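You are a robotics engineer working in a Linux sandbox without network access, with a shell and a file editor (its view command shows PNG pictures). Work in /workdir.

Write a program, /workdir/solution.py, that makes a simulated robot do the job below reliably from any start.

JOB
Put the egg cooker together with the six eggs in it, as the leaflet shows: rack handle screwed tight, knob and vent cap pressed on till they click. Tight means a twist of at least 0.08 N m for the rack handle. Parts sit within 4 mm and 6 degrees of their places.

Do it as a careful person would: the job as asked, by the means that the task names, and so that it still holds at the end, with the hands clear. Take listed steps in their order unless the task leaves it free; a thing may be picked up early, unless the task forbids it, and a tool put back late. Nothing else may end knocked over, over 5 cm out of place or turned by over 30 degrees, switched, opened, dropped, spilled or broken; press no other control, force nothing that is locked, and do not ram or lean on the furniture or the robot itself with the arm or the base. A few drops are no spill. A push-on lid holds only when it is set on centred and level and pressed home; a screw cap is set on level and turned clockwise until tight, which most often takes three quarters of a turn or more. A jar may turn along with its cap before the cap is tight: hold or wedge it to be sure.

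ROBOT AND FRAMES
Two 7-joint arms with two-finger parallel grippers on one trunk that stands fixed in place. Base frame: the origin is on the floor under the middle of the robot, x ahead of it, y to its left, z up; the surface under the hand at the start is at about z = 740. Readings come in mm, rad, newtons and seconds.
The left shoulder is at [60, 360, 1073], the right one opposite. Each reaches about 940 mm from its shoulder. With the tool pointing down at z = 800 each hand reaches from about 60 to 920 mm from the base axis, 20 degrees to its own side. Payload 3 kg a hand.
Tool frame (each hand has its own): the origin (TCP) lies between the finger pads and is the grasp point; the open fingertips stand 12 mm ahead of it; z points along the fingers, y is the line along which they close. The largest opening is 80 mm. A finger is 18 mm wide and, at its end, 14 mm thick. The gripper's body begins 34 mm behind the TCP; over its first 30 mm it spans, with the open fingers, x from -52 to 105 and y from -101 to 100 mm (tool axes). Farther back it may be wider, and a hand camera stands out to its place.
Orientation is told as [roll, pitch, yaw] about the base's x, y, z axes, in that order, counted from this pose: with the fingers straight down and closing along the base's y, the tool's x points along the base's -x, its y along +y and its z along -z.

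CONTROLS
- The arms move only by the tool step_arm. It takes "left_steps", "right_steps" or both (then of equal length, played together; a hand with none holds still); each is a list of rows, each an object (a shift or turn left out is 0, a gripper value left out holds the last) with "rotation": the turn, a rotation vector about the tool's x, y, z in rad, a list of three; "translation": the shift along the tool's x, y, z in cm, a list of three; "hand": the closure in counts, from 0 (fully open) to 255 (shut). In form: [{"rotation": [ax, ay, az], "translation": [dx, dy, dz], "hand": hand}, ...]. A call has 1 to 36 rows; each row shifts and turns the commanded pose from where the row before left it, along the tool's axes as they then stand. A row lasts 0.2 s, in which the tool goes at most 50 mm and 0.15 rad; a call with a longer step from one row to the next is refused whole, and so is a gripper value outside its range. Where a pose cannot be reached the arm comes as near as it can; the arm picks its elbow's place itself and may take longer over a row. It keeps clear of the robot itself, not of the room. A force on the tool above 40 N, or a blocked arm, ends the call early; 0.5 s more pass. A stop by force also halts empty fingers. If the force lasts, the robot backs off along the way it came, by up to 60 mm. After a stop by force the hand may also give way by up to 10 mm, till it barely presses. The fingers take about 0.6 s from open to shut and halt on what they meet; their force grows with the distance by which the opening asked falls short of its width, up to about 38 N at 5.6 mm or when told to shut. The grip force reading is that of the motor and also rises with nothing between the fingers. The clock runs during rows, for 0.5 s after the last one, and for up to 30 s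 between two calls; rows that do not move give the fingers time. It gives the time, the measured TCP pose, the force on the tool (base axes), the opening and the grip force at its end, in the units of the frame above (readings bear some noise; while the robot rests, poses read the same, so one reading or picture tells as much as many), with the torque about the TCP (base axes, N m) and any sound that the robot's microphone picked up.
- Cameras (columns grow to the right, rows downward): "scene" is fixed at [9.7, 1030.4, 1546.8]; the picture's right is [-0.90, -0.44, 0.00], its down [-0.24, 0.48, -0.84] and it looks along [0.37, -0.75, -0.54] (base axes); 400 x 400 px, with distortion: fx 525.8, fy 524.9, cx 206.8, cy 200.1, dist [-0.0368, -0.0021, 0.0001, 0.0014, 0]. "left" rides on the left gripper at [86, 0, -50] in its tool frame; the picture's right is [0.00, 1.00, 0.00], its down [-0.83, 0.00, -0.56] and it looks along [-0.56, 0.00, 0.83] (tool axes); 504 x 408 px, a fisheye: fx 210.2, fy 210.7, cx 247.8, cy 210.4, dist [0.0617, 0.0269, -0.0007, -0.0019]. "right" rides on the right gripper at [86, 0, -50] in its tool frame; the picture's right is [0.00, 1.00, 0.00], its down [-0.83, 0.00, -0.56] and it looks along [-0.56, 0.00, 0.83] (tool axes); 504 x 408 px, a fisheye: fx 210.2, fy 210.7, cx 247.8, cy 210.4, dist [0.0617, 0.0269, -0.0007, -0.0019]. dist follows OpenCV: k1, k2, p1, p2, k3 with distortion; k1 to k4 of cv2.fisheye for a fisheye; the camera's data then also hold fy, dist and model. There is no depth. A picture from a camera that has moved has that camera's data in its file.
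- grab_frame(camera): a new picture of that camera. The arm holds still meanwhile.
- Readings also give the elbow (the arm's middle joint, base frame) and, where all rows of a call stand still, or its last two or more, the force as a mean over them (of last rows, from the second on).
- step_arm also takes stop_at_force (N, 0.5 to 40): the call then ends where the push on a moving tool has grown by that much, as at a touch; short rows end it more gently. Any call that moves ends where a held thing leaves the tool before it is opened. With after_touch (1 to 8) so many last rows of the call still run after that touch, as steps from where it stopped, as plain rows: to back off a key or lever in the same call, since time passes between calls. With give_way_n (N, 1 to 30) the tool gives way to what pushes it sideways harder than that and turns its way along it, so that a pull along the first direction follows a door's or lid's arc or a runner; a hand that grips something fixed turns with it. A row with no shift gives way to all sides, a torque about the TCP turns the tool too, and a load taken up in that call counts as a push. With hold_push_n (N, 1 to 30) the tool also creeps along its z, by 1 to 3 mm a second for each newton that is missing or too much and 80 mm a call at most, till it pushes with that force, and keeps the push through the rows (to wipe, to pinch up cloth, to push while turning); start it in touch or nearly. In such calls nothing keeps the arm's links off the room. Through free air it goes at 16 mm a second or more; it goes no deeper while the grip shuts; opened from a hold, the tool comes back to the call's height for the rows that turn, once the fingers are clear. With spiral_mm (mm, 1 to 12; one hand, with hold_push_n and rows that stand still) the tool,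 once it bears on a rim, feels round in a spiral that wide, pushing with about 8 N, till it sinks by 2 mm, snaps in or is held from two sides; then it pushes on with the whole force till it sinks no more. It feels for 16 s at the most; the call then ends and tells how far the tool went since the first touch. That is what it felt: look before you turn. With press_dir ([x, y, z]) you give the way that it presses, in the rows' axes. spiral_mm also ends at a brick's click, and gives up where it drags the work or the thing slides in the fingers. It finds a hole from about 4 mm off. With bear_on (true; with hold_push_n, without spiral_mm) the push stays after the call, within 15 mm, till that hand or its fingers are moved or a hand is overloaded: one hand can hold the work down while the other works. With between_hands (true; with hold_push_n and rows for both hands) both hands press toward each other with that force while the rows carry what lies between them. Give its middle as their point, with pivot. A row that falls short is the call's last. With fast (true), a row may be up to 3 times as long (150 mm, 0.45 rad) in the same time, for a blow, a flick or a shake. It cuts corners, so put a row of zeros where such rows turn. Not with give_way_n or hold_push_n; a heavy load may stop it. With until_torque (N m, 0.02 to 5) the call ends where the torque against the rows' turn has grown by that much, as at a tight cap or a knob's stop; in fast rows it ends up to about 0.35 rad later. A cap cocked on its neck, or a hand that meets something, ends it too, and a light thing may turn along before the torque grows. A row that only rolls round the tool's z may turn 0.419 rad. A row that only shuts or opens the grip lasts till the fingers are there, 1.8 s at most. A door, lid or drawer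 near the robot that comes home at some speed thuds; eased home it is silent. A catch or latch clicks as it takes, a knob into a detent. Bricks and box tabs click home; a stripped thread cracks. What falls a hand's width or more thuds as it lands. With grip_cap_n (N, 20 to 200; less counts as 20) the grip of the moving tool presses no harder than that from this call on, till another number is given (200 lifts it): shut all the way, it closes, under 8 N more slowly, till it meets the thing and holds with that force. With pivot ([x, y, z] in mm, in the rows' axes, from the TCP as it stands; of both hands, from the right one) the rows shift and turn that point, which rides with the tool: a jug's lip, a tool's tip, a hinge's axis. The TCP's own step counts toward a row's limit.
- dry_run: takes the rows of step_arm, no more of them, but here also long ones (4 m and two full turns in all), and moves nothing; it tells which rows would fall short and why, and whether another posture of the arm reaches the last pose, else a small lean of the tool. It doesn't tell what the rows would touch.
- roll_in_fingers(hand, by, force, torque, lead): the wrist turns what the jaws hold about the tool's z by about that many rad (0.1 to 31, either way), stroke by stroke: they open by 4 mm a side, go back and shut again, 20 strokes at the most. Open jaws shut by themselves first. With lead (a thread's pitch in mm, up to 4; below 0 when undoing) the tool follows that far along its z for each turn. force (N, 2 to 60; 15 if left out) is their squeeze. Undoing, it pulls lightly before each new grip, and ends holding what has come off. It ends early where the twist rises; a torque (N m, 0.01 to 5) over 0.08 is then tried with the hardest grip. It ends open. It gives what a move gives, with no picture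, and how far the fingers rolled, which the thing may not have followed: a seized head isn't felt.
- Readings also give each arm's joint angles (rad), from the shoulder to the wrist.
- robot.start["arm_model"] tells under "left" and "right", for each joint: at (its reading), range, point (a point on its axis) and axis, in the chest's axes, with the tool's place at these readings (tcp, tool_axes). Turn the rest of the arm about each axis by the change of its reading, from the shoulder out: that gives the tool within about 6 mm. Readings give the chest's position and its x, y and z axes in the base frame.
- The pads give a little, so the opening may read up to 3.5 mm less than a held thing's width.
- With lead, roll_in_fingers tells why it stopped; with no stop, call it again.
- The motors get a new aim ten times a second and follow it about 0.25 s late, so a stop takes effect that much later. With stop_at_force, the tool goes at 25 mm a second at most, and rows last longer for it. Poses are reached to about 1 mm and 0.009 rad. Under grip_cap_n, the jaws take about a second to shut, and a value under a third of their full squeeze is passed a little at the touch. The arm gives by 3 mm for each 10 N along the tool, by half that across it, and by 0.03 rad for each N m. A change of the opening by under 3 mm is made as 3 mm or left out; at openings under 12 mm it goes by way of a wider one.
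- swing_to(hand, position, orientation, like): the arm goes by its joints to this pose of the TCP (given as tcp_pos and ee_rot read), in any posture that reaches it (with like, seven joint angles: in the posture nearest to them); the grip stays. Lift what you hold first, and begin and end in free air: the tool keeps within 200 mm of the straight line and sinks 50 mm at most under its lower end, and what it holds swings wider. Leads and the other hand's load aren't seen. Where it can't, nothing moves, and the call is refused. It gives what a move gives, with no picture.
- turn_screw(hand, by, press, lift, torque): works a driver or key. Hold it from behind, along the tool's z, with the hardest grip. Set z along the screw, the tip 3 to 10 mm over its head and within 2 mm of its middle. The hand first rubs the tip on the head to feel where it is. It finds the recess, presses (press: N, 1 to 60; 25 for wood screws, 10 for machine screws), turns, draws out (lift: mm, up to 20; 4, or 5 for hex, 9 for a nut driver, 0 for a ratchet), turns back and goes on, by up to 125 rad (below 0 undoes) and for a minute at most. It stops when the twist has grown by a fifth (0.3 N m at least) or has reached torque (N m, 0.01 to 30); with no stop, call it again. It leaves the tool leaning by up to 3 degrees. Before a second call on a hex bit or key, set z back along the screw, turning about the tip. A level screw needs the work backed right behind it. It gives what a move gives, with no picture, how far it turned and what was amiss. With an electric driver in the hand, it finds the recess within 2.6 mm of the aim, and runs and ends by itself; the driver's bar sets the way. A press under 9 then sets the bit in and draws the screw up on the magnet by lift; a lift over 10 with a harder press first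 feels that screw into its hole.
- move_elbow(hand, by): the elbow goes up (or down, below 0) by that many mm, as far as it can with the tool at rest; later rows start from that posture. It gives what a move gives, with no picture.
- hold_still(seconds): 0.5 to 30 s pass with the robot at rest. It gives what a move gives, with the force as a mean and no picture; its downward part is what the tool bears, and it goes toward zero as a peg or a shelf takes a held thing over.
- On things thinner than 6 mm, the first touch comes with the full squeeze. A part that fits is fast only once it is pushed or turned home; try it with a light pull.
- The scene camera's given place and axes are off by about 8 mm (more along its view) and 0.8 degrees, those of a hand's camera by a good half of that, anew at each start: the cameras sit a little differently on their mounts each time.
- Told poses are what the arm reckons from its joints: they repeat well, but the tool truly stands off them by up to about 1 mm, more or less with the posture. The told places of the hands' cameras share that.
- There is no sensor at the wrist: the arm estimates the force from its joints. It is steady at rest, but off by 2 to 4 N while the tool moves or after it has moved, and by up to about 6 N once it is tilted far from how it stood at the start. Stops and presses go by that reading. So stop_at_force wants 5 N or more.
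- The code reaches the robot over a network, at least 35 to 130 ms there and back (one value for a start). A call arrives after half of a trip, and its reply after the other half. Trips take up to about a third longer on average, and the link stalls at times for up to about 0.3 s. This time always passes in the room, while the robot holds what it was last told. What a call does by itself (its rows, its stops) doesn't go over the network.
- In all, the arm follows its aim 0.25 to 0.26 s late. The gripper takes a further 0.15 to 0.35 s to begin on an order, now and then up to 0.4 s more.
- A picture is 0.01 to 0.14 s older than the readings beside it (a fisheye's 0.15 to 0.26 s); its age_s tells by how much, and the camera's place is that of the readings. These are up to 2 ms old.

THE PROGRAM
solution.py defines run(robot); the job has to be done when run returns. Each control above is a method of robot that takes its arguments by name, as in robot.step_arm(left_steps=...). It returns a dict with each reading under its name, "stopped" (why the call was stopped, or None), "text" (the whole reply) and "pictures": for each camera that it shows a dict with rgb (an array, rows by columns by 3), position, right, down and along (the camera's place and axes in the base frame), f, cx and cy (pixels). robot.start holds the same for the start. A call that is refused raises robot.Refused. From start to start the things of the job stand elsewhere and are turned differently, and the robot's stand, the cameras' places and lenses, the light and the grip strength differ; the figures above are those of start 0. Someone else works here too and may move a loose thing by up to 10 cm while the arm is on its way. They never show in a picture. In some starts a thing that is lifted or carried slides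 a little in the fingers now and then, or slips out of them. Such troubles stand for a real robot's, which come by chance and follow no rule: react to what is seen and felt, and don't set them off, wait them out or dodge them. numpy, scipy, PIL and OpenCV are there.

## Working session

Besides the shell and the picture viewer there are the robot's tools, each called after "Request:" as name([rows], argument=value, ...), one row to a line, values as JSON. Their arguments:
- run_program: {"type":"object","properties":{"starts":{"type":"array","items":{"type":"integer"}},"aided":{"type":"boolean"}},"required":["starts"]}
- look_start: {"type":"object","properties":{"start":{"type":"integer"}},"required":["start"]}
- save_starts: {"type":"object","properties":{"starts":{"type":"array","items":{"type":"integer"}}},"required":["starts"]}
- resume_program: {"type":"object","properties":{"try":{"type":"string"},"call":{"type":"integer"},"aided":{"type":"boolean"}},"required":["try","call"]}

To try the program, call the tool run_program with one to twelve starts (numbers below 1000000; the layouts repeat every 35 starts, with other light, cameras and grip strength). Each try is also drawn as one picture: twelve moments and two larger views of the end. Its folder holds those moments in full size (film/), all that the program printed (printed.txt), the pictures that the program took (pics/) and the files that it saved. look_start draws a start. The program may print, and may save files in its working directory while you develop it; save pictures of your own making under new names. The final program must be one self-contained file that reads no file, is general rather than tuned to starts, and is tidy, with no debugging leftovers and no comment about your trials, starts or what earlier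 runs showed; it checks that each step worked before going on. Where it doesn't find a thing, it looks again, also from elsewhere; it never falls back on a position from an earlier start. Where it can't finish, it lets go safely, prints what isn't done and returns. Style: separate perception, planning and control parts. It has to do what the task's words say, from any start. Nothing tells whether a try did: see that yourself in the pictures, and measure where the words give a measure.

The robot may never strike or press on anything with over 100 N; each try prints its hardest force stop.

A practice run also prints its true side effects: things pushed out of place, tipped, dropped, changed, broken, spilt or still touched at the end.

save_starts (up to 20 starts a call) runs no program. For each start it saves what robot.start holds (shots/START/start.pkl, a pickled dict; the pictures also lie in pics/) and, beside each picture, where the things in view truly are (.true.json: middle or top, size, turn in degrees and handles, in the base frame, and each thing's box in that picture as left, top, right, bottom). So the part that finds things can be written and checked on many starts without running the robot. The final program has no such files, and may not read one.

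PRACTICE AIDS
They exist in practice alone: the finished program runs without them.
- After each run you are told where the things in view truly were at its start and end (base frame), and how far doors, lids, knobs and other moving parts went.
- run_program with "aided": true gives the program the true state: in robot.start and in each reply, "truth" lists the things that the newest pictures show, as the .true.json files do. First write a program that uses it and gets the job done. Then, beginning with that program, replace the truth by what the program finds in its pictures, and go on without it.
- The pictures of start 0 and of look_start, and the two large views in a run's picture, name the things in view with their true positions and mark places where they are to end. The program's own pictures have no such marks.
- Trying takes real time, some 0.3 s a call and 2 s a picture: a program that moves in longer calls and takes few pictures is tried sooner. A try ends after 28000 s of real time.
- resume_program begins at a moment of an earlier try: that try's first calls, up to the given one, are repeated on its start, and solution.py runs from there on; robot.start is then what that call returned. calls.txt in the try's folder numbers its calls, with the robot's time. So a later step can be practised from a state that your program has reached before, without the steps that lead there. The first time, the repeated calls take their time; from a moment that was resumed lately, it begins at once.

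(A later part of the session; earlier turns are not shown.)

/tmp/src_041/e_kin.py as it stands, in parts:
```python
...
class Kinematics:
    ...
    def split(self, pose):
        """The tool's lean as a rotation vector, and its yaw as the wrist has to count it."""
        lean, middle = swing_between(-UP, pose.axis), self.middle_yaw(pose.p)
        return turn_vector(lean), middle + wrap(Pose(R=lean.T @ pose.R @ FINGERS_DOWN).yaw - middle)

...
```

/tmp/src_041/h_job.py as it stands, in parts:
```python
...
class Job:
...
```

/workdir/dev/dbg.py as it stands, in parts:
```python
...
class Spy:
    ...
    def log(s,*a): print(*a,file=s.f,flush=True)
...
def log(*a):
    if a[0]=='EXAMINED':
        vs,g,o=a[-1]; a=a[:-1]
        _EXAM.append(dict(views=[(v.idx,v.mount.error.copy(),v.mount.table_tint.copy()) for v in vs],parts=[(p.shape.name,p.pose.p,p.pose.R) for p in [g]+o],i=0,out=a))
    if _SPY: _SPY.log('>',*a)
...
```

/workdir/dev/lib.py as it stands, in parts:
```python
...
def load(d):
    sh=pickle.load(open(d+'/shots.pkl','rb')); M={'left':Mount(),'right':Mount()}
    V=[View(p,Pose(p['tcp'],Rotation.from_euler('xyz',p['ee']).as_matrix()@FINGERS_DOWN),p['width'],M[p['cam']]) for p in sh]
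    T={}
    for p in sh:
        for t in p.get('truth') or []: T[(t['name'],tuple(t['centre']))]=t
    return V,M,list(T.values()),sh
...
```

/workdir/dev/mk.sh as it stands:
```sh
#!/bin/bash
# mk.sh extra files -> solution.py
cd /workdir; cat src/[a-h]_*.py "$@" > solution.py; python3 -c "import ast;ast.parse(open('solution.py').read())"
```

Request:
run_program(starts=[210,211,212,213,214,215,216,217,218,219,220,221])

```text
start 210: the program ran to its end; ended at 1030 s after 469 calls; force stops 0; side effects: none; picture: runs/041_start210/film.png
truly, at the start (base frame, mm): egg cooker base middle [447.0, -60.0, 768.0], turned -90.0 degrees; egg rack middle [400.0, 242.0, 765.0], turned -32.0 degrees; fresh egg middle [523.0, -288.0, 768.0], turned -126.0 degrees; fresh egg middle [440.0, -270.0, 772.0], turned -90.0 degrees; fresh egg middle [325.0, -234.0, 768.0], turned 74.0 degrees; fresh egg middle [510.0, -363.0, 768.0], turned -99.0 degrees; fresh egg middle [368.0, -394.0, 772.0], turned -90.0 degrees; fresh egg middle [440.0, -394.0, 772.0], turned -90.0 degrees; upper tier middle [647.0, 210.0, 799.0], turned 172.0 degrees; poaching cup middle [699.0, 73.0, 756.0], turned 172.0 degrees; poaching cup middle [611.0, -12.0, 756.0], turned -67.0 degrees; poaching cup middle [619.0, -133.0, 756.0], turned -97.0 degrees; poaching cup middle [731.0, -86.0, 756.0], turned 23.0 degrees; cooker lid middle [675.0, -305.0, 778.0], turned -81.0 degrees; water beaker middle [441.0, -202.0, 773.0], turned -85.0 degrees; rack handle middle [379.0, -185.0, 752.0], turned 109.0 degrees
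truly, at the end (base frame, mm): egg cooker base middle [448.0, -61.0, 768.0], turned -90.0 degrees; egg rack middle [480.0, -61.0, 805.0], turned -89.0 degrees; fresh egg middle [445.0, -62.0, 813.0], turned -12.0 degrees; fresh egg middle [516.0, -121.0, 812.0], turned -29.0 degrees; fresh egg middle [446.0, -122.0, 813.0], turned -155.0 degrees; upper tier middle [481.0, -61.0, 847.0], turned 90.0 degrees; poaching cup middle [514.0, -111.0, 878.0], turned 169.0 degrees; poaching cup middle [449.0, -11.0, 878.0], turned -98.0 degrees; poaching cup middle [450.0, -111.0, 878.0], turned -21.0 degrees; poaching cup middle [513.0, -10.0, 878.0], turned 24.0 degrees; cooker lid middle [482.0, -61.0, 914.0], turned -89.0 degrees; water beaker middle [366.0, -101.0, 787.0], turned -125.0 degrees; steam vent cap middle [482.0, -61.0, 954.0], turned 178.0 degrees; timer knob middle [369.0, -23.0, 779.0], turned -57.0 degrees; dye box middle [392.0, -505.0, 748.0], turned -2.0 degrees; yolk ball middle [539.0, 516.0, 755.0], turned -90.0 degrees

start 211: the program ran to its end; ended at 847 s after 403 calls; force stops 0; side effects: none; picture: runs/041_start211/film.png
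truly, at the start (base frame, mm): egg cooker base middle [397.0, 91.0, 768.0], turned -90.0 degrees; egg rack middle [357.0, 372.0, 765.0], turned -30.0 degrees; fresh egg middle [318.0, -119.0, 772.0], turned -90.0 degrees; fresh egg middle [390.0, -119.0, 772.0], turned -90.0 degrees; fresh egg middle [359.0, -309.0, 768.0], turned -91.0 degrees; fresh egg middle [390.0, -181.0, 772.0], turned -90.0 degrees; fresh egg middle [247.0, -286.0, 768.0], turned 109.0 degrees; fresh egg middle [390.0, -243.0, 772.0], turned -90.0 degrees; upper tier middle [597.0, 366.0, 799.0], turned 67.0 degrees; poaching cup middle [565.0, 182.0, 756.0], turned -99.0 degrees; poaching cup middle [592.0, 96.0, 756.0], turned -95.0 degrees; poaching cup middle [646.0, -79.0, 756.0], turned -179.0 degrees; poaching cup middle [600.0, 8.0, 756.0], turned 152.0 degrees; cooker lid middle [585.0, -231.0, 778.0], turned -3.0 degrees; water beaker middle [450.0, -87.0, 773.0], turned -85.0 degrees; rack handle middle [307.0, -52.0, 762.0], turned -104.0 degrees
truly, at the end (base frame, mm): egg cooker base middle [396.0, 91.0, 768.0], turned -90.0 degrees; egg rack middle [429.0, 91.0, 805.0], turned -90.0 degrees; fresh egg middle [394.0, 91.0, 813.0], turned 126.0 degrees; fresh egg middle [464.0, 30.0, 813.0], turned -130.0 degrees; fresh egg middle [394.0, 31.0, 813.0], turned -105.0 degrees; fresh egg middle [464.0, 90.0, 813.0], turned 109.0 degrees; upper tier middle [429.0, 92.0, 847.0], turned 90.0 degrees; poaching cup middle [462.0, 40.0, 878.0], turned -13.0 degrees; poaching cup middle [461.0, 142.0, 878.0], turned -83.0 degrees; poaching cup middle [397.0, 42.0, 878.0], turned -156.0 degrees; poaching cup middle [396.0, 141.0, 878.0], turned 150.0 degrees; cooker lid middle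 [430.0, 92.0, 914.0], turned 90.0 degrees; water beaker middle [314.0, 52.0, 787.0], turned -92.0 degrees; steam vent cap middle [430.0, 92.0, 954.0], turned -111.0 degrees; timer knob middle [318.0, 129.0, 779.0], turned 7.0 degrees; yolk ball middle [489.0, 542.0, 755.0], turned -90.0 degrees

start 212: the program ran to its end; ended at 800 s after 360 calls; force stops 0; side effects: none; picture: runs/041_start212/film.png
truly, at the start (base frame, mm): egg cooker base middle [497.0, 61.0, 768.0], turned -86.0 degrees; egg rack middle [469.0, 297.0, 765.0], turned -90.0 degrees; fresh egg middle [425.0, -176.0, 772.0], turned -87.0 degrees; fresh egg middle [497.0, -172.0, 772.0], turned -87.0 degrees; fresh egg middle [428.0, -237.0, 772.0], turned -87.0 degrees; fresh egg middle [500.0, -234.0, 772.0], turned -87.0 degrees; fresh egg middle [431.0, -299.0, 772.0], turned -87.0 degrees; fresh egg middle [776.0, -180.0, 768.0], turned -151.0 degrees; upper tier middle [635.0, 293.0, 799.0], turned -92.0 degrees; poaching cup middle [770.0, 286.0, 756.0], turned -110.0 degrees; poaching cup middle [684.0, 77.0, 756.0], turned -175.0 degrees; poaching cup middle [677.0, -15.0, 756.0], turned -92.0 degrees; poaching cup middle [786.0, -40.0, 756.0], turned -5.0 degrees; cooker lid middle [637.0, -222.0, 778.0], turned -88.0 degrees; water beaker middle [510.0, -95.0, 773.0], turned -80.0 degrees; rack handle middle [393.0, -98.0, 752.0], turned 116.0 degrees
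truly, at the end (base frame, mm): egg cooker base middle [497.0, 61.0, 768.0], turned -86.0 degrees; egg rack middle [528.0, 62.0, 805.0], turned -85.0 degrees; fresh egg middle [568.0, 5.0, 813.0], turned -46.0 degrees; fresh egg middle [498.0, 0.0, 813.0], turned -54.0 degrees; fresh egg middle [493.0, 60.0, 813.0], turned 78.0 degrees; fresh egg middle [489.0, 120.0, 813.0], turned -21.0 degrees; fresh egg middle [563.0, 65.0, 813.0], turned 174.0 degrees; upper tier middle [531.0, 63.0, 847.0], turned -86.0 degrees; poaching cup middle [495.0, 111.0, 878.0], turned -105.0 degrees; poaching cup middle [501.0, 9.0, 878.0], turned -177.0 degrees; poaching cup middle [559.0, 114.0, 878.0], turned -60.0 degrees; poaching cup middle [566.0, 16.0, 878.0], turned -11.0 degrees; cooker lid middle [530.0, 63.0, 914.0], turned -87.0 degrees; water beaker middle [418.0, 15.0, 787.0], turned -57.0 degrees; steam vent cap middle [530.0, 63.0, 954.0], turned -4.0 degrees; timer knob middle [416.0, 93.0, 779.0], turned -26.0 degrees

start 213: the program ran to its end; ended at 840 s after 377 calls; force stops 0; side effects: none; picture: runs/041_start213/film.png
truly, at the start (base frame, mm): egg cooker base middle [555.0, -4.0, 768.0], turned -89.0 degrees; egg rack middle [504.0, 262.0, 765.0], turned -81.0 degrees; fresh egg middle [449.0, -229.0, 772.0], turned -90.0 degrees; fresh egg middle [521.0, -229.0, 772.0], turned -90.0 degrees; fresh egg middle [449.0, -291.0, 772.0], turned -90.0 degrees; fresh egg middle [521.0, -291.0, 772.0], turned -90.0 degrees; fresh egg middle [449.0, -353.0, 772.0], turned -90.0 degrees; fresh egg middle [521.0, -353.0, 772.0], turned -90.0 degrees; upper tier middle [696.0, 241.0, 799.0], turned -99.0 degrees; poaching cup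 middle [729.0, 81.0, 756.0], turned 9.0 degrees; poaching cup middle [716.0, -5.0, 756.0], turned -91.0 degrees; poaching cup middle [808.0, -33.0, 756.0], turned 108.0 degrees; poaching cup middle [817.0, -122.0, 756.0], turned 89.0 degrees; cooker lid middle [687.0, -272.0, 778.0], turned -88.0 degrees; water beaker middle [571.0, -155.0, 773.0], turned 28.0 degrees; rack handle middle [502.0, -148.0, 752.0], turned -16.0 degrees
truly, at the end (base frame, mm): egg cooker base middle [553.0, -3.0, 768.0], turned -90.0 degrees; egg rack middle [586.0, -3.0, 805.0], turned -89.0 degrees; fresh egg middle [622.0, -62.0, 813.0], turned -54.0 degrees; fresh egg middle [551.0, -4.0, 813.0], turned 24.0 degrees; fresh egg middle [552.0, -63.0, 813.0], turned -172.0 degrees; fresh egg middle [550.0, 56.0, 813.0], turned -18.0 degrees; fresh egg middle [621.0, -2.0, 813.0], turned -164.0 degrees; upper tier middle [587.0, -3.0, 847.0], turned -90.0 degrees; poaching cup middle [554.0, 46.0, 878.0], turned 18.0 degrees; poaching cup middle [620.0, -53.0, 878.0], turned 55.0 degrees; poaching cup middle [621.0, 45.0, 878.0], turned 160.0 degrees; poaching cup middle [555.0, -55.0, 878.0], turned 100.0 degrees; cooker lid middle [588.0, -3.0, 914.0], turned -89.0 degrees; water beaker middle [472.0, -44.0, 787.0], turned 58.0 degrees; steam vent cap middle [588.0, -3.0, 954.0], turned 56.0 degrees; timer knob middle [475.0, 34.0, 779.0], turned -68.0 degrees

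start 214: the program ran to its end; ended at 744 s after 343 calls; force stops 0; side effects: none; picture: runs/041_start214/film.png
truly, at the start (base frame, mm): egg cooker base middle [481.0, -42.0, 768.0], turned -87.0 degrees; egg rack middle [449.0, 189.0, 765.0], turned -82.0 degrees; fresh egg middle [403.0, -291.0, 772.0], turned -95.0 degrees; fresh egg middle [475.0, -298.0, 772.0], turned -95.0 degrees; fresh egg middle [397.0, -353.0, 772.0], turned -95.0 degrees; fresh egg middle [469.0, -360.0, 772.0], turned -95.0 degrees; fresh egg middle [391.0, -415.0, 772.0], turned -95.0 degrees; fresh egg middle [463.0, -421.0, 772.0], turned -95.0 degrees; upper tier middle [700.0, 205.0, 799.0], turned 81.0 degrees; poaching cup middle [649.0, 24.0, 756.0], turned -103.0 degrees; poaching cup middle [659.0, -56.0, 756.0], turned -87.0 degrees; poaching cup middle [663.0, -135.0, 756.0], turned -91.0 degrees; poaching cup middle [746.0, -144.0, 756.0], turned -32.0 degrees; cooker lid middle [668.0, -345.0, 778.0], turned -83.0 degrees; water beaker middle [763.0, 57.0, 773.0], turned 2.0 degrees; rack handle middle [441.0, -207.0, 752.0], turned -19.0 degrees
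truly, at the end (base frame, mm): egg cooker base middle [481.0, -42.0, 768.0], turned -87.0 degrees; egg rack middle [514.0, -42.0, 805.0], turned -86.0 degrees; fresh egg middle [483.0, -104.0, 812.0], turned -176.0 degrees; fresh egg middle [553.0, -99.0, 813.0], turned -47.0 degrees; fresh egg middle [479.0, -44.0, 813.0], turned 79.0 degrees; fresh egg middle [548.0, -39.0, 813.0], turned -72.0 degrees; fresh egg middle [475.0, 16.0, 813.0], turned -15.0 degrees; upper tier middle [514.0, -40.0, 847.0], turned 93.0 degrees; poaching cup middle [549.0, -87.0, 878.0], turned -107.0 degrees; poaching cup middle [543.0, 12.0, 878.0], turned 164.0 degrees; poaching cup middle [483.0, -92.0, 878.0], turned -91.0 degrees; poaching cup middle [478.0, 9.0, 878.0], turned -32.0 degrees; cooker lid middle [513.0, -41.0, 914.0], turned -87.0 degrees; water beaker middle [402.0, -87.0, 787.0], turned 25.0 degrees; steam vent cap middle [513.0, -41.0, 954.0], turned 56.0 degrees; timer knob middle [401.0, -8.0, 779.0], turned -31.0 degrees

start 215: the program ran to its end; ended at 700 s after 327 calls; force stops 0; side effects: none; picture: runs/041_start215/film.png
truly, at the start (base frame, mm): egg cooker base middle [547.0, -60.0, 768.0], turned -90.0 degrees; egg rack middle [489.0, 195.0, 765.0], turned -88.0 degrees; fresh egg middle [483.0, -296.0, 772.0], turned -93.0 degrees; fresh egg middle [555.0, -300.0, 772.0], turned -93.0 degrees; fresh egg middle [480.0, -358.0, 772.0], turned -93.0 degrees; fresh egg middle [552.0, -361.0, 772.0], turned -93.0 degrees; fresh egg middle [477.0, -420.0, 772.0], turned -93.0 degrees; fresh egg middle [549.0, -423.0, 772.0], turned -93.0 degrees; upper tier middle [700.0, 164.0, 799.0], turned -4.0 degrees; poaching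 cup middle [775.0, 24.0, 756.0], turned -113.0 degrees; poaching cup middle [711.0, -109.0, 756.0], turned 46.0 degrees; poaching cup middle [820.0, -314.0, 756.0], turned 71.0 degrees; poaching cup middle [806.0, -139.0, 756.0], turned -88.0 degrees; cooker lid middle [687.0, -322.0, 778.0], turned -88.0 degrees; water beaker middle [569.0, -222.0, 773.0], turned -93.0 degrees; rack handle middle [514.0, -218.0, 752.0], turned 83.0 degrees
truly, at the end (base frame, mm): egg cooker base middle [547.0, -60.0, 768.0], turned -90.0 degrees; egg rack middle [580.0, -61.0, 805.0], turned -89.0 degrees; fresh egg middle [544.0, -2.0, 813.0], turned -28.0 degrees; fresh egg middle [615.0, -60.0, 813.0], turned -98.0 degrees; fresh egg middle [546.0, -121.0, 813.0], turned -122.0 degrees; fresh egg middle [545.0, -61.0, 812.0], turned 121.0 degrees; fresh egg middle [616.0, -120.0, 813.0], turned 40.0 degrees; upper tier middle [581.0, -60.0, 847.0], turned -90.0 degrees; poaching cup middle [549.0, -111.0, 878.0], turned -96.0 degrees; poaching cup middle [550.0, -11.0, 878.0], turned 27.0 degrees; poaching cup middle [615.0, -111.0, 878.0], turned 72.0 degrees; poaching cup middle [614.0, -12.0, 878.0], turned -83.0 degrees; cooker lid middle [582.0, -61.0, 914.0], turned -90.0 degrees; water beaker middle [466.0, -99.0, 787.0], turned -91.0 degrees; steam vent cap middle [582.0, -61.0, 954.0], turned -85.0 degrees; timer knob middle [469.0, -22.0, 779.0], turned 68.0 degrees

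start 216: the program ran to its end; ended at 957 s after 440 calls; force stops 0; side effects: none; picture: runs/041_start216/film.png
truly, at the start (base frame, mm): egg cooker base middle [590.0, 10.0, 768.0], turned -80.0 degrees; egg rack middle [573.0, 253.0, 765.0], turned -83.0 degrees; fresh egg middle [489.0, -167.0, 768.0], turned 63.0 degrees; fresh egg middle [605.0, -222.0, 772.0], turned -89.0 degrees; fresh egg middle [534.0, -286.0, 772.0], turned -89.0 degrees; fresh egg middle [555.0, -156.0, 768.0], turned 179.0 degrees; fresh egg middle [535.0, -348.0, 772.0], turned -89.0 degrees; fresh egg middle [607.0, -346.0, 772.0], turned -89.0 degrees; upper tier middle [777.0, 251.0, 799.0], turned -8.0 degrees; poaching cup middle [859.0, -2.0, 756.0], turned 125.0 degrees; poaching cup middle [771.0, 6.0, 756.0], turned -95.0 degrees; poaching cup middle [770.0, -102.0, 756.0], turned -66.0 degrees; poaching cup middle [867.0, -136.0, 756.0], turned -1.0 degrees; cooker lid middle [737.0, -272.0, 778.0], turned -88.0 degrees; water beaker middle [627.0, -147.0, 773.0], turned -90.0 degrees; rack handle middle [462.0, -247.0, 752.0], turned 155.0 degrees
truly, at the end (base frame, mm): egg cooker base middle [590.0, 10.0, 768.0], turned -80.0 degrees; egg rack middle [622.0, 15.0, 805.0], turned -78.0 degrees; fresh egg middle [656.0, 22.0, 812.0], turned 72.0 degrees; fresh egg middle [669.0, -36.0, 813.0], turned -15.0 degrees; fresh egg middle [588.0, 8.0, 813.0], turned -130.0 degrees; fresh egg middle [575.0, 67.0, 813.0], turned -60.0 degrees; fresh egg middle [600.0, -51.0, 813.0], turned -76.0 degrees; upper tier middle [623.0, 15.0, 847.0], turned -79.0 degrees; poaching cup middle [647.0, 70.0, 878.0], turned 106.0 degrees; poaching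 cup middle [583.0, 58.0, 878.0], turned -91.0 degrees; poaching cup middle [601.0, -39.0, 878.0], turned -62.0 degrees; poaching cup middle [666.0, -28.0, 878.0], turned 3.0 degrees; cooker lid middle [625.0, 14.0, 914.0], turned -79.0 degrees; water beaker middle [518.0, -44.0, 787.0], turned -89.0 degrees; steam vent cap middle [625.0, 14.0, 954.0], turned 23.0 degrees; timer knob middle [506.0, 33.0, 779.0], turned -25.0 degrees

start 217: the program ran to its end; ended at 819 s after 370 calls; force stops 0; side effects: none; picture: runs/041_start217/film.png
truly, at the start (base frame, mm): egg cooker base middle [548.0, 40.0, 768.0], turned -90.0 degrees; egg rack middle [500.0, 272.0, 765.0], turned 89.0 degrees; fresh egg middle [508.0, -185.0, 772.0], turned -98.0 degrees; fresh egg middle [579.0, -196.0, 772.0], turned -98.0 degrees; fresh egg middle [499.0, -247.0, 772.0], turned -98.0 degrees; fresh egg middle [571.0, -257.0, 772.0], turned -98.0 degrees; fresh egg middle [490.0, -308.0, 772.0], turned -98.0 degrees; fresh egg middle [562.0, -318.0, 772.0], turned -98.0 degrees; upper tier middle [722.0, 301.0, 799.0], turned -91.0 degrees; poaching cup middle [821.0, -45.0, 756.0], turned -40.0 degrees; poaching cup middle [796.0, 111.0, 756.0], turned 1.0 degrees; poaching cup middle [716.0, 60.0, 756.0], turned -10.0 degrees; poaching cup middle [723.0, -19.0, 756.0], turned -176.0 degrees; cooker lid middle [743.0, -276.0, 778.0], turned 6.0 degrees; water beaker middle [640.0, -115.0, 773.0], turned -74.0 degrees; rack handle middle [430.0, -108.0, 752.0], turned -76.0 degrees
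truly, at the end (base frame, mm): egg cooker base middle [530.0, 65.0, 768.0], turned -90.0 degrees; egg rack middle [561.0, 64.0, 805.0], turned 90.0 degrees; fresh egg middle [596.0, 64.0, 813.0], turned -81.0 degrees; fresh egg middle [527.0, 63.0, 813.0], turned 160.0 degrees; fresh egg middle [526.0, 123.0, 813.0], turned -40.0 degrees; fresh egg middle [597.0, 4.0, 813.0], turned -57.0 degrees; fresh egg middle [527.0, 3.0, 813.0], turned -26.0 degrees; fresh egg middle [596.0, 124.0, 813.0], turned -6.0 degrees; upper tier middle [563.0, 64.0, 847.0], turned -90.0 degrees; poaching cup middle [530.0, 115.0, 878.0], turned 79.0 degrees; poaching cup middle [596.0, 14.0, 878.0], turned 152.0 degrees; poaching cup middle [529.0, 14.0, 878.0], turned -6.0 degrees; poaching cup middle [595.0, 115.0, 878.0], turned 172.0 degrees; cooker lid middle [564.0, 64.0, 914.0], turned 90.0 degrees; water beaker middle [449.0, 24.0, 787.0], turned -74.0 degrees; steam vent cap middle [564.0, 64.0, 954.0], turned -45.0 degrees

start 218: the program ran to its end; ended at 972 s after 427 calls; force stops 4, the hardest at 40 N; side effects: none; picture: runs/041_start218/film.png
truly, at the start (base frame, mm): egg cooker base middle [584.0, 44.0, 768.0], turned -91.0 degrees; egg rack middle [567.0, 287.0, 765.0], turned -95.0 degrees; fresh egg middle [533.0, -183.0, 772.0], turned -94.0 degrees; fresh egg middle [581.0, -104.0, 768.0], turned -88.0 degrees; fresh egg middle [530.0, -245.0, 772.0], turned -94.0 degrees; fresh egg middle [601.0, -249.0, 772.0], turned -94.0 degrees; fresh egg middle [526.0, -307.0, 772.0], turned -94.0 degrees; fresh egg middle [597.0, -311.0, 772.0], turned -94.0 degrees; upper tier middle [739.0, 295.0, 799.0], turned -86.0 degrees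; poaching cup middle [756.0, 127.0, 756.0], turned -92.0 degrees; poaching cup middle [767.0, 40.0, 756.0], turned -90.0 degrees; poaching cup middle [806.0, -42.0, 756.0], turned 112.0 degrees; poaching cup middle [854.0, 63.0, 756.0], turned 126.0 degrees; cooker lid middle [776.0, -235.0, 778.0], turned -92.0 degrees; water beaker middle [638.0, -103.0, 773.0], turned -96.0 degrees; rack handle middle [482.0, -111.0, 762.0], turned -103.0 degrees
truly, at the end (base frame, mm): egg cooker base middle [584.0, 44.0, 768.0], turned -91.0 degrees; egg rack middle [617.0, 43.0, 805.0], turned -91.0 degrees; fresh egg middle [582.0, 104.0, 813.0], turned -49.0 degrees; fresh egg middle [582.0, 44.0, 813.0], turned -166.0 degrees; fresh egg middle [651.0, -17.0, 812.0], turned -31.0 degrees; fresh egg middle [581.0, -16.0, 813.0], turned -2.0 degrees; fresh egg middle [652.0, 43.0, 813.0], turned -102.0 degrees; upper tier middle [617.0, 43.0, 847.0], turned -92.0 degrees; poaching cup middle [653.0, 91.0, 878.0], turned -94.0 degrees; poaching cup middle [583.0, -7.0, 878.0], turned -91.0 degrees; poaching cup middle [586.0, 94.0, 878.0], turned -131.0 degrees; poaching cup middle [649.0, -8.0, 878.0], turned 162.0 degrees; cooker lid middle [618.0, 44.0, 914.0], turned -92.0 degrees; water beaker middle [502.0, 6.0, 787.0], turned -77.0 degrees; steam vent cap middle [618.0, 44.0, 954.0], turned 164.0 degrees; timer knob middle [507.0, 84.0, 779.0], turned 32.0 degrees

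start 219: the program ran to its end; ended at 827 s after 381 calls; force stops 0; side effects: none; picture: runs/041_start219/film.png
truly, at the start (base frame, mm): egg cooker base middle [598.0, 40.0, 768.0], turned -90.0 degrees; egg rack middle [529.0, 308.0, 765.0], turned -88.0 degrees; fresh egg middle [580.0, -186.0, 772.0], turned -96.0 degrees; fresh egg middle [651.0, -193.0, 772.0], turned -96.0 degrees; fresh egg middle [574.0, -248.0, 772.0], turned -96.0 degrees; fresh egg middle [646.0, -255.0, 772.0], turned -96.0 degrees; fresh egg middle [568.0, -309.0, 772.0], turned -96.0 degrees; fresh egg middle [640.0, -316.0, 772.0], turned -96.0 degrees; upper tier middle [793.0, 291.0, 799.0], turned 161.0 degrees; poaching cup middle [781.0, 121.0, 756.0], turned -89.0 degrees; poaching cup middle [761.0, 29.0, 756.0], turned -85.0 degrees; poaching cup middle [766.0, -62.0, 756.0], turned -87.0 degrees; poaching cup middle [847.0, -75.0, 756.0], turned -98.0 degrees; cooker lid middle [817.0, -228.0, 778.0], turned -88.0 degrees; water beaker middle [598.0, -107.0, 773.0], turned 115.0 degrees; rack handle middle [698.0, -98.0, 752.0], turned 90.0 degrees
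truly, at the end (base frame, mm): egg cooker base middle [597.0, 41.0, 768.0], turned -90.0 degrees; egg rack middle [629.0, 40.0, 805.0], turned -89.0 degrees; fresh egg middle [664.0, 40.0, 813.0], turned -100.0 degrees; fresh egg middle [666.0, -20.0, 813.0], turned -56.0 degrees; fresh egg middle [593.0, 99.0, 813.0], turned -35.0 degrees; fresh egg middle [596.0, -21.0, 812.0], turned -178.0 degrees; fresh egg middle [594.0, 39.0, 813.0], turned -121.0 degrees; upper tier middle [631.0, 40.0, 847.0], turned 90.0 degrees; poaching cup middle [599.0, -11.0, 878.0], turned -94.0 degrees; poaching cup middle [663.0, 90.0, 878.0], turned -103.0 degrees; poaching cup middle [598.0, 91.0, 878.0], turned -80.0 degrees; poaching cup middle [664.0, -9.0, 878.0], turned -16.0 degrees; cooker lid middle [631.0, 41.0, 914.0], turned -90.0 degrees; water beaker middle [516.0, 0.0, 787.0], turned 164.0 degrees; steam vent cap middle [631.0, 41.0, 954.0], turned -5.0 degrees; timer knob middle [519.0, 79.0, 779.0], turned 141.0 degrees

start 220: the program ran to its end; ended at 1053 s after 492 calls; force stops 0; side effects: none; picture: runs/041_start220/film.png
truly, at the start (base frame, mm): egg cooker base middle [497.0, -59.0, 768.0], turned -90.0 degrees; egg rack middle [471.0, 229.0, 765.0], turned -115.0 degrees; fresh egg middle [403.0, -285.0, 772.0], turned -83.0 degrees; fresh egg middle [654.0, -63.0, 768.0], turned -63.0 degrees; fresh egg middle [411.0, -347.0, 772.0], turned -83.0 degrees; fresh egg middle [760.0, -295.0, 768.0], turned 8.0 degrees; fresh egg middle [418.0, -408.0, 772.0], turned -83.0 degrees; fresh egg middle [490.0, -399.0, 772.0], turned -83.0 degrees; upper tier middle [713.0, 209.0, 799.0], turned 161.0 degrees; poaching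 cup middle [663.0, 45.0, 756.0], turned -116.0 degrees; poaching cup middle [753.0, 44.0, 756.0], turned 85.0 degrees; poaching cup middle [660.0, -156.0, 756.0], turned -92.0 degrees; poaching cup middle [781.0, -127.0, 756.0], turned 31.0 degrees; cooker lid middle [638.0, -335.0, 778.0], turned -89.0 degrees; water beaker middle [521.0, -209.0, 773.0], turned -82.0 degrees; rack handle middle [431.0, -206.0, 762.0], turned -96.0 degrees
truly, at the end (base frame, mm): egg cooker base middle [497.0, -63.0, 768.0], turned -88.0 degrees; egg rack middle [530.0, -64.0, 805.0], turned -87.0 degrees; fresh egg middle [495.0, -65.0, 813.0], turned 86.0 degrees; fresh egg middle [498.0, -125.0, 813.0], turned -63.0 degrees; fresh egg middle [565.0, -62.0, 813.0], turned -74.0 degrees; fresh egg middle [568.0, -122.0, 813.0], turned -132.0 degrees; fresh egg middle [492.0, -5.0, 813.0], turned 10.0 degrees; upper tier middle [530.0, -62.0, 847.0], turned 92.0 degrees; poaching cup middle [565.0, -111.0, 878.0], turned -117.0 degrees; poaching cup middle [562.0, -12.0, 878.0], turned 98.0 degrees; poaching cup middle [496.0, -14.0, 878.0], turned -68.0 degrees; poaching cup middle [501.0, -114.0, 878.0], turned 31.0 degrees; cooker lid middle [530.0, -62.0, 914.0], turned -88.0 degrees; water beaker middle [416.0, -106.0, 787.0], turned -123.0 degrees; steam vent cap middle [530.0, -62.0, 954.0], turned -94.0 degrees; timer knob middle [417.0, -28.0, 779.0], turned 92.0 degrees

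start 221: the program ran to its end; ended at 784 s after 357 calls; force stops 0; side effects: none; picture: runs/041_start221/film.png
truly, at the start (base frame, mm): egg cooker base middle [547.0, 41.0, 768.0], turned -90.0 degrees; egg rack middle [509.0, 314.0, 765.0], turned -11.0 degrees; fresh egg middle [399.0, -146.0, 768.0], turned -13.0 degrees; fresh egg middle [544.0, -179.0, 772.0], turned -86.0 degrees; fresh egg middle [477.0, -246.0, 772.0], turned -86.0 degrees; fresh egg middle [549.0, -240.0, 772.0], turned -86.0 degrees; fresh egg middle [416.0, -304.0, 768.0], turned -173.0 degrees; fresh egg middle [554.0, -302.0, 772.0], turned -86.0 degrees; upper tier middle [753.0, 292.0, 799.0], turned -101.0 degrees; poaching cup middle [727.0, 113.0, 756.0], turned -92.0 degrees; poaching cup middle [836.0, -210.0, 756.0], turned -157.0 degrees; poaching cup middle [817.0, 48.0, 756.0], turned -81.0 degrees; poaching cup middle [836.0, -90.0, 756.0], turned -89.0 degrees; cooker lid middle [687.0, -222.0, 778.0], turned -88.0 degrees; water beaker middle [698.0, 35.0, 773.0], turned 178.0 degrees; rack handle middle [495.0, -105.0, 762.0], turned -94.0 degrees
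truly, at the end (base frame, mm): egg cooker base middle [547.0, 39.0, 768.0], turned -89.0 degrees; egg rack middle [579.0, 40.0, 805.0], turned -89.0 degrees; fresh egg middle [614.0, 41.0, 813.0], turned 18.0 degrees; fresh egg middle [615.0, -19.0, 813.0], turned -141.0 degrees; fresh egg middle [545.0, -20.0, 813.0], turned -94.0 degrees; fresh egg middle [544.0, 40.0, 813.0], turned 35.0 degrees; fresh egg middle [543.0, 100.0, 813.0], turned -27.0 degrees; upper tier middle [580.0, 39.0, 847.0], turned -89.0 degrees; poaching cup middle [546.0, 88.0, 878.0], turned -74.0 degrees; poaching cup middle [548.0, -12.0, 878.0], turned -153.0 degrees; poaching cup middle [614.0, -12.0, 878.0], turned -92.0 degrees; poaching cup middle [611.0, 89.0, 878.0], turned -78.0 degrees; cooker lid middle [581.0, 39.0, 914.0], turned -88.0 degrees; water beaker middle [465.0, -3.0, 787.0], turned 179.0 degrees; steam vent cap middle [581.0, 39.0, 954.0], turned -89.0 degrees; timer knob middle [468.0, 76.0, 779.0], turned 26.0 degrees
```

```bash
cd /workdir; for d in runs/041_*; do echo "$d: $(cat $d/printed.txt | head -3)"; done; ls runs/041_start218 runs/041_start218/film; ls runs/041_start218/pics | wc -l; sed -n 1,12p runs/041_start218/calls.txt | cut -c1-250; grep -n -i "limit\|stop" runs/041_start218/calls.txt | cut -c1-200 | head
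```

```text
runs/041_start210: 
runs/041_start211: 
runs/041_start212: 
runs/041_start213: 
runs/041_start214: 
runs/041_start215: 
runs/041_start216: 
runs/041_start217: 
runs/041_start218: 
runs/041_start219: 
runs/041_start220: 
runs/041_start221: 
runs/041_start218:
calls.txt
film
film.png
pics
printed.txt
solution.py

runs/041_start218/film:
00_0s.png
01_26s.png
02_76s.png
03_129s.png
04_178s.png
05_231s.png
06_285s.png
07_371s.png
08_510s.png
09_641s.png
10_797s.png
11_972s.png
254
1 2.8 s step_arm
2 4.4 s step_arm
3 4.5 s grab_frame
4 7.3 s step_arm
5 7.3 s grab_frame
6 9.8 s step_arm
7 9.8 s grab_frame
8 14.4 s step_arm
9 14.5 s grab_frame
10 20.3 s step_arm
11 20.4 s grab_frame
12 23.2 s step_arm
```

View /workdir/runs/041_start218/film.png

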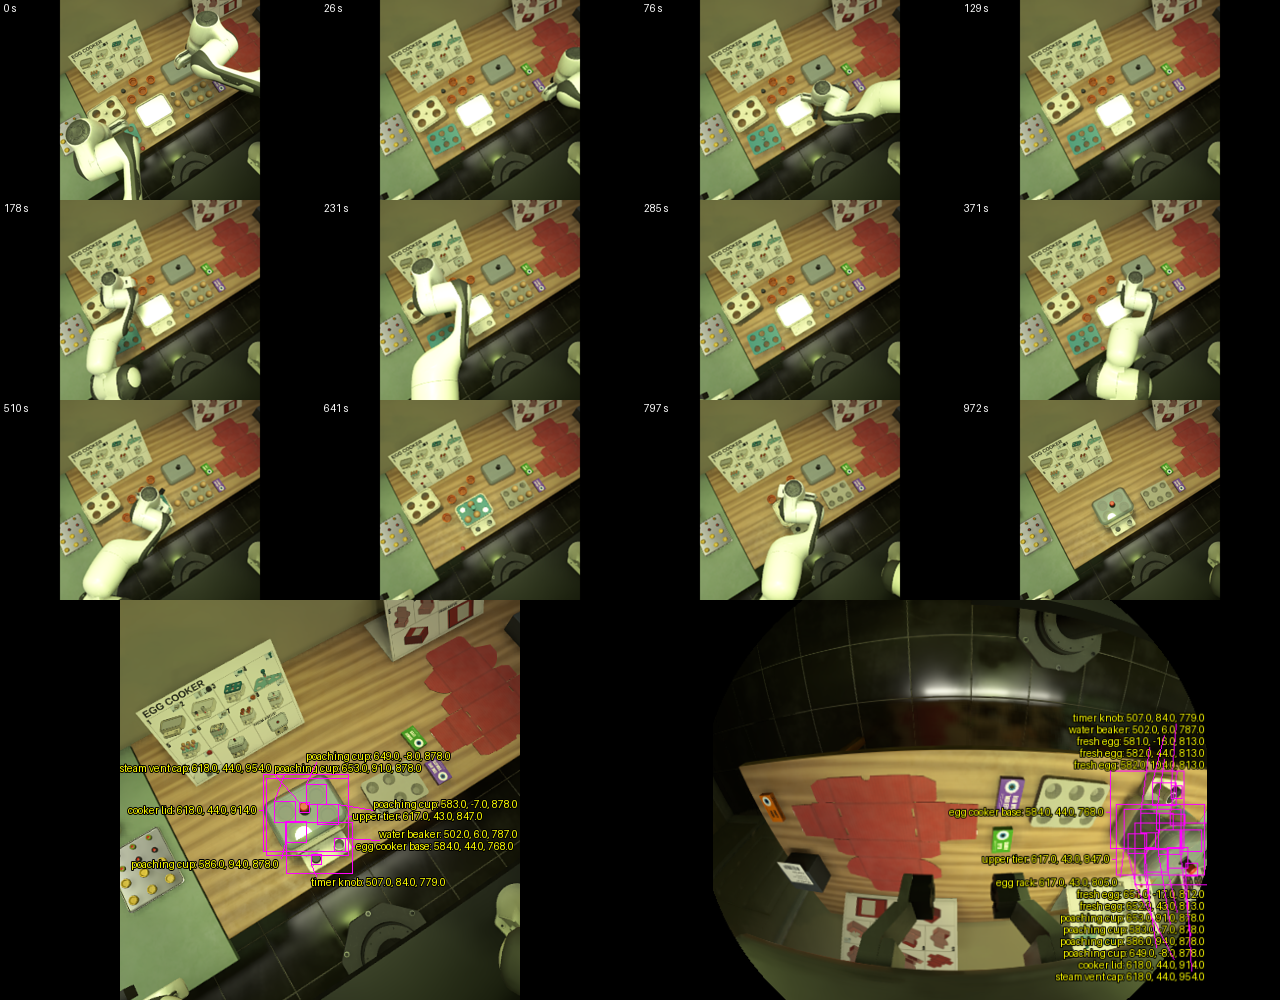

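```bash
cd /workdir; awk '{printf "%s:%s%s ", $1,$2,substr($4,1,2)} NR>150{exit}' runs/041_start218/calls.txt; echo; ls runs/041_start218/pics | head -8; python3 - <<'EOF'
import json,glob,numpy as np
for f in sorted(glob.glob('/workdir/runs/041_start218/pics/*.json'))[:48]:
    j=json.load(open(f)); print(f.split('/')[-1],np.round(j['position']),np.round(j['along'],2))
EOF
```

```text
1:2.8st 2:4.4st 3:4.5gr 4:7.3st 5:7.3gr 6:9.8st 7:9.8gr 8:14.4st 9:14.5gr 10:20.3st 11:20.4gr 12:23.2st 13:24.1st 14:25.9st 15:26.0gr 16:28.8st 17:28.9gr 18:31.3st 19:31.4gr 20:36.0st 21:36.0gr 22:41.9st 23:42.1gr 24:67.8st 25:67.9gr 26:71.1st 27:71.2gr 28:75.5st 29:75.6gr 30:80.2st 31:80.3gr 32:82.3st 33:82.4gr 34:86.2st 35:86.3gr 36:114.2st 37:121.2st 38:124.2st 39:128.6sw 40:132.6st 41:133.6st 42:133.6gr 43:136.8st 44:136.9gr 45:150.2st 46:153.1st 47:157.4sw 48:161.1st 49:162.1st 50:162.1gr 51:165.4st 52:165.4gr 53:178.3st 54:181.2st 55:185.4sw 56:189.3st 57:190.4st 58:190.4gr 59:193.7st 60:193.7gr 61:206.6st 62:209.6st 63:213.8sw 64:217.5st 65:218.5st 66:218.5gr 67:221.7st 68:221.8gr 69:225.3st 70:225.3gr 71:228.2st 72:228.2gr 73:230.7st 74:230.7gr 75:235.3st 76:235.4gr 77:241.2st 78:241.3gr 79:243.9st 80:244.8st 81:246.5st 82:246.6gr 83:249.4st 84:249.4gr 85:251.9st 86:251.9gr 87:256.6st 88:256.6gr 89:262.4st 90:262.5gr 91:285.3st 92:289.1st 93:290.1st 94:290.1gr 95:292.6st 96:292.6gr 97:294.5st 98:294.5gr 99:298.4st 100:298.4gr 101:315.2st 102:315.2gr 103:316.4st 104:318.0st 105:319.4st 106:320.7st 107:320.8gr 108:325.2st 109:325.2gr 110:326.5st 111:328.7st 112:329.8st 113:331.4st 114:332.5st 115:332.6gr 116:339.2st 117:339.4gr 118:340.4st 119:342.1st 120:343.1st 121:344.4st 122:349.9st 123:349.9gr 124:351.3st 125:353.0st 126:354.2st 127:358.4st 128:360.0st 129:361.6st 130:362.8st 131:362.8gr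 132:368.2st 133:368.4gr 134:369.4st 135:371.2st 136:372.8st 137:374.1st 138:374.2gr 139:378.4st 140:378.4gr 141:379.7st 142:383.4st 143:384.6st 144:386.1st 145:387.3st 146:387.3gr 147:390.1st 148:390.2gr 149:393.4st 150:393.5gr 151:396.2st 
000_left.json
000_left.png
000_right.json
000_right.png
000_scene.json
000_scene.png
003_left.json
003_left.png
000_left.json [ 469.  281. 1133.] [ 0.56  0.   -0.83]
000_right.json [ 578. -217. 1136.] [ 0.56  0.   -0.83]
000_scene.json [ 409.   96. 1810.] [ 0.22 -0.13 -0.97]
003_left.json [ 360.  342. 1080.] [ 0.33  0.   -0.94]
006_left.json [ 660.  341. 1125.] [ 0.11 -0.31 -0.95]
008_left.json [ 630.  121. 1126.] [ 0.43 -0.08 -0.9 ]
011_left.json [ 520.  231. 1125.] [-0.35 -0.2  -0.91]
014_left.json [ 360.   70. 1080.] [ 0.25  0.22 -0.94]
019_right.json [ 359. -340. 1081.] [ 0.33  0.   -0.94]
021_right.json [ 659. -341. 1126.] [ 0.11  0.31 -0.95]
024_right.json [ 630. -121. 1128.] [ 0.43  0.08 -0.9 ]
026_right.json [ 520. -231. 1126.] [-0.35  0.21 -0.91]
029_right.json [ 360.  -69. 1082.] [ 0.25 -0.22 -0.94]
032_right.json [ 506.  -78. 1011.] [ 0.45 -0.16 -0.88]
034_right.json [ 556. -180. 1012.] [ 0.15  0.45 -0.88]
037_right.json [507. -34. 882.] [ 0.4  -0.39 -0.83]
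039_right.json [ 548. -201.  882.] [ 0.18  0.53 -0.83]
042_right.json [ 577. -115.  882.] [ 0.18  0.53 -0.83]
044_right.json [683. -94. 882.] [-0.56 -0.06 -0.83]
054_left.json [ 782.  244. 1010.] [ 0.23 -0.42 -0.88]
057_left.json [ 741.   91. 1010.] [ 0.41  0.25 -0.88]
065_left.json [ 771.  271. 1010.] [ 0.24 -0.41 -0.88]
067_left.json [ 718.   77. 1011.] [ 0.41  0.24 -0.88]
075_left.json [ 772.  271. 1010.] [ 0.23 -0.42 -0.88]
077_left.json [ 719.   78. 1010.] [ 0.41  0.24 -0.88]
085_left.json [ 772.  271. 1011.] [ 0.22 -0.42 -0.88]
087_left.json [ 718.   76. 1009.] [ 0.42  0.25 -0.87]
089_left.json [ 320.  381. 1081.] [ 0.32  0.   -0.95]
091_left.json [ 620.  381. 1125.] [ 0.11 -0.31 -0.94]
094_left.json [ 590.  161. 1126.] [ 0.43 -0.07 -0.9 ]
096_left.json [ 480.  272. 1124.] [-0.35 -0.21 -0.91]
098_left.json [ 320.  111. 1080.] [ 0.25  0.21 -0.94]
103_right.json [ 320. -380. 1081.] [ 0.33 -0.   -0.94]
105_right.json [ 620. -381. 1126.] [ 0.11  0.31 -0.94]
107_right.json [ 590. -160. 1126.] [ 0.43  0.08 -0.9 ]
109_right.json [ 480. -271. 1126.] [-0.35  0.2  -0.91]
112_right.json [ 320. -110. 1081.] [ 0.26 -0.21 -0.94]
117_left.json [ 856.  487. 1013.] [-0.16 -0.54 -0.83]
119_left.json [ 674.  449. 1012.] [ 0.37 -0.43 -0.82]
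121_left.json [ 785.  318. 1011.] [ 0.37 -0.42 -0.83]
123_left.json [ 717.  127. 1013.] [ 0.24  0.51 -0.83]
126_left.json [757.  96. 814.] [ 0.77 -0.25 -0.59]
131_left.json [756.  96. 805.] [ 0.77 -0.25 -0.58]
133_left.json [573. 241. 810.] [ 0.77 -0.24 -0.59]
140_left.json [571. 242. 835.] [ 0.78 -0.24 -0.58]
142_left.json [863. 187. 869.] [-0.04 -0.07 -1.  ]
148_left.json [547. 106. 904.] [-0.07 -0.03 -1.  ]
157_left.json [545. 107. 921.] [-0.06 -0.03 -1.  ]
```

```bash
cd /workdir; cat > /tmp/stop.py <<'EOF'

_la=Job.look_again; _cnt=[0]
def _la2(s,*a,**k):
    _cnt[0]+=1
    log('TEXT',s.arm.reply['text'][:900], s.arm.joints)
    if _cnt[0]>=1: raise RuntimeError('enough')
    return _la(s,*a,**k)
Job.look_again=_la2
Job.withdraw=lambda s:None
EOF
dev/mk.sh dev/dbg.py /tmp/stop.py
```

```text
(no output)
```

Request:
run_program(starts=[218], aided=true)

```text
start 218: the program ran to its end; ended at 644 s after 289 calls; force stops 0; side effects: none; picture: runs/042_start218/film.png
truly, at the start (base frame, mm): egg cooker base middle [584.0, 44.0, 768.0], turned -91.0 degrees; egg rack middle [567.0, 287.0, 765.0], turned -95.0 degrees; fresh egg middle [533.0, -183.0, 772.0], turned -94.0 degrees; fresh egg middle [581.0, -104.0, 768.0], turned -88.0 degrees; fresh egg middle [530.0, -245.0, 772.0], turned -94.0 degrees; fresh egg middle [601.0, -249.0, 772.0], turned -94.0 degrees; fresh egg middle [526.0, -307.0, 772.0], turned -94.0 degrees; fresh egg middle [597.0, -311.0, 772.0], turned -94.0 degrees; upper tier middle [739.0, 295.0, 799.0], turned -86.0 degrees; poaching cup middle [756.0, 127.0, 756.0], turned -92.0 degrees; poaching cup middle [767.0, 40.0, 756.0], turned -90.0 degrees; poaching cup middle [806.0, -42.0, 756.0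], turned 112.0 degrees; poaching cup middle [854.0, 63.0, 756.0], turned 126.0 degrees; cooker lid middle [776.0, -235.0, 778.0], turned -92.0 degrees; water beaker middle [638.0, -103.0, 773.0], turned -96.0 degrees; rack handle middle [482.0, -111.0, 762.0], turned -103.0 degrees
truly, at the end (base frame, mm): egg cooker base middle [584.0, 44.0, 768.0], turned -91.0 degrees; egg rack middle [615.0, 43.0, 805.0], turned -91.0 degrees; fresh egg middle [580.0, 43.0, 813.0], turned -178.0 degrees; fresh egg middle [581.0, 103.0, 813.0], turned -145.0 degrees; fresh egg middle [580.0, -17.0, 813.0], turned -4.0 degrees; fresh egg middle [650.0, -18.0, 813.0], turned -33.0 degrees; upper tier middle [617.0, 44.0, 847.0], turned -91.0 degrees; poaching cup middle [648.0, -9.0, 878.0], turned -1.0 degrees; poaching cup middle [649.0, 93.0, 878.0], turned -89.0 degrees; poaching cup middle [806.0, -42.0, 756.0], turned 112.0 degrees; poaching cup middle [617.0, -101.0, 756.0], turned 6.0 degrees; cooker lid middle [776.0, -235.0, 778.0], turned -92.0 degrees; water beaker middle [501.0, 5.0, 787.0], turned -78.0 degrees; steam vent cap middle [460.0, 220.0, 747.0], turned 166.0 degrees; timer knob middle [507.0, 83.0, 779.0], turned 60.0 degrees; pulp tray middle [565.0, -247.0, 749.0], turned -94.0 degrees
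e 2600, in work
    self.look_again(unsure, everywhere=len(setbacks) % 4 == 0)
    ~~~~~~~~~~~~~~~^^^^^^^^^^^^^^^^^^^^^^^^^^^^^^^^^^^^^^^^^^^
  File "solution.py", line 2694, in _la2
    if _cnt[0]>=1: raise RuntimeError('enough')
                   ^^^^^^^^^^^^^^^^^^^^^^^^^^^^
RuntimeError: enough
```

```bash
cd /workdir; grep -n "leaflet\|plan \|find \|TROUBLE" runs/042_start218/log.txt | head -24 | cut -c1-220; awk '/plan timer knob/{f=1} f{print; if(++n>12) exit}' runs/042_start218/log.txt | cut -c1-200; python3 - <<'EOF'
import cv2,numpy as np
ims=[cv2.imread('/workdir/runs/041_start218/pics/%s_left.png'%n) for n in ('054','057','065','117','121','126')]
cv2.imwrite('/workdir/v/a.png',np.vstack([np.hstack(ims[:3]),np.hstack(ims[3:])]))
EOF
```

```text
23:> leaflet [(0.92, array([990.,  87., 873.]))]
24:> find water beaker 0.68 [ 637.  -102.5  773. ] 0.0
25:> find rack handle 0.71 [ 481.5 -110.5  762. ] 0.0
26:> find timer knob 0.88 [839.5 147.9 749. ] 0.0
27:> find vent cap 0.92 [459.5 220.7 747.4] 0.0
28:> find egg 0.86 [ 529.4 -244.7  770.2] 0.0
29:> find egg 0.85 [ 525.7 -306.5  770.5] 0.0
30:> find egg 0.84 [ 533.3 -182.6  770.4] 0.0
31:> find egg 0.81 [ 597.1 -310.7  771.1] 0.0
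32:> find egg 0.72 [ 601.2 -249.2  770.3] 0.0
33:> find egg 0.66 [ 580.9 -103.6  767.4] 0.0
47:> plan timer knob seat left 16.9 [(3.0, array([839., 148., 758.]), 10, -200), (12.0, array([505.,  83., 787.]), 10, -201)]
75:> plan water beaker seat left 26.9 [(9.0, array([ 637., -103.,  796.]), 0, -40), (18.0, array([502.,   8., 810.]), 0, -21)]
100:> plan poaching cup SHIFT left 17.9 [(18.0, array([850.,  64., 773.]), 20, -18), (6.0, array([ 657., -118.,  776.]), 20, -138)]
122:> plan rack seat left 28.3 [(18.0, array([566., 287., 774.]), 0, -5), (18.0, array([616.,  43., 815.]), 0, -1)]
153:> plan rack handle seat left 28.7 [(18.0, array([ 482., -111.,  777.]), 0, -50), (18.0, array([617.,  44., 858.]), 0, -51)]
195:> plan egg seat left 22.2 [(12.0, array([ 582., -105.,  773.]), 10, -61), (4.5, array([579.,  43., 818.]), 10, -150)]
227:> plan egg seat left 18.3 [(4.5, array([ 534., -184.,  776.]), 10, -49), (3.0, array([650.,  42., 818.]), 10, -31)]
259:> plan egg seat left 23.7 [(6.0, array([ 530., -245.,  776.]), 0, -50), (12.0, array([580., 105., 818.]), 0, -101)]
291:> plan egg seat right 20.5 [(4.5, array([ 602., -249.,  776.]), 10, 35), (9.0, array([651., 104., 819.]), 10, 49)]
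324:> plan egg seat right 24.7 [(6.0, array([ 526., -306.,  776.]), 0, 11), (12.0, array([579., -18., 817.]), 0, 100)]
357:> plan egg seat right 23.0 [(6.0, array([ 597., -311.,  776.]), 0, 8), (6.0, array([650., -18., 818.]), 0, 69)]
391:> plan upper tier seat left 27.5 [(18.0, array([738., 295., 846.]), 0, 4), (18.0, array([616.,  44., 894.]), 0, -1)]
433:> plan poaching cup seat left 21.4 [(18.0, array([756., 129., 777.]), 10, -129), (6.0, array([647.,  -6., 899.]), 10, -41)]
> plan timer knob seat left 16.9 [(3.0, array([839., 148., 758.]), 10, -200), (12.0, array([505.,  83., 787.]), 10, -201)]
#35 step r 28  t108.8 [397.5, -516.7, 1082.9] [-0.3, -0.1, -0.6] F [0.1, 1.3, -0.3] w 79.9 g 0.2  
#36 step r 2  t109.8 [401.0, -520.6, 1079.7] [-0.3, 0.0, 0.0] F [-1.2, 1.0, 0.5] w 79.9 g 0.0  
#37 step l 33  t117.0 [837.1, 147.0, 779.8] [0.0, 9.7, 160.0] F [-1.6, -0.8, -0.8] w 40.0 g 0.1  
#38 step l 2  t118.0 [839.4, 147.7, 782.0] [0.1, 10.2, 160.1] F [-2.0, -2.5, -0.9] w 40.0 g 0.1  
#39 shot 16 left 
>   locate timer knob 0.79 [ 1.4  2.4 -0.2] [ 0.   0.  -0.3]
#40 step l 2  t119.0 [840.3, 149.8, 776.3] [0.1, 10.2, 160.1] F [-0.2, -1.3, -0.7] w 40.0 g 0.0  
#41 step l 5 {'stop_at_force': 8} t120.6 [839.9, 150.4, 757.7] [0.0, 9.7, 160.0] F [-0.1, 0.8, 0.2] w 40.0 g 0.1  
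#42 step l 1 {'grip_cap_n': 200} t121.8 [839.9, 150.4, 757.9] [0.0, 9.7, 159.5] F [-0.1, 0.8, 1.0] w 28.1 g 40.8  
#43 step l 4  t123.2 [839.9, 150.8, 772.7] [0.0, 9.7, 159.5] F [-0.8, 2.7, -1.0] w 28.1 g 41.1  
#44 step l 25  t128.8 [505.4, 82.1, 814.2] [-0.3, 10.1, 159.0] F [-1.7, 1.8, 0.9] w 28.1 g 41.0  
#45 shot 17 left 
```

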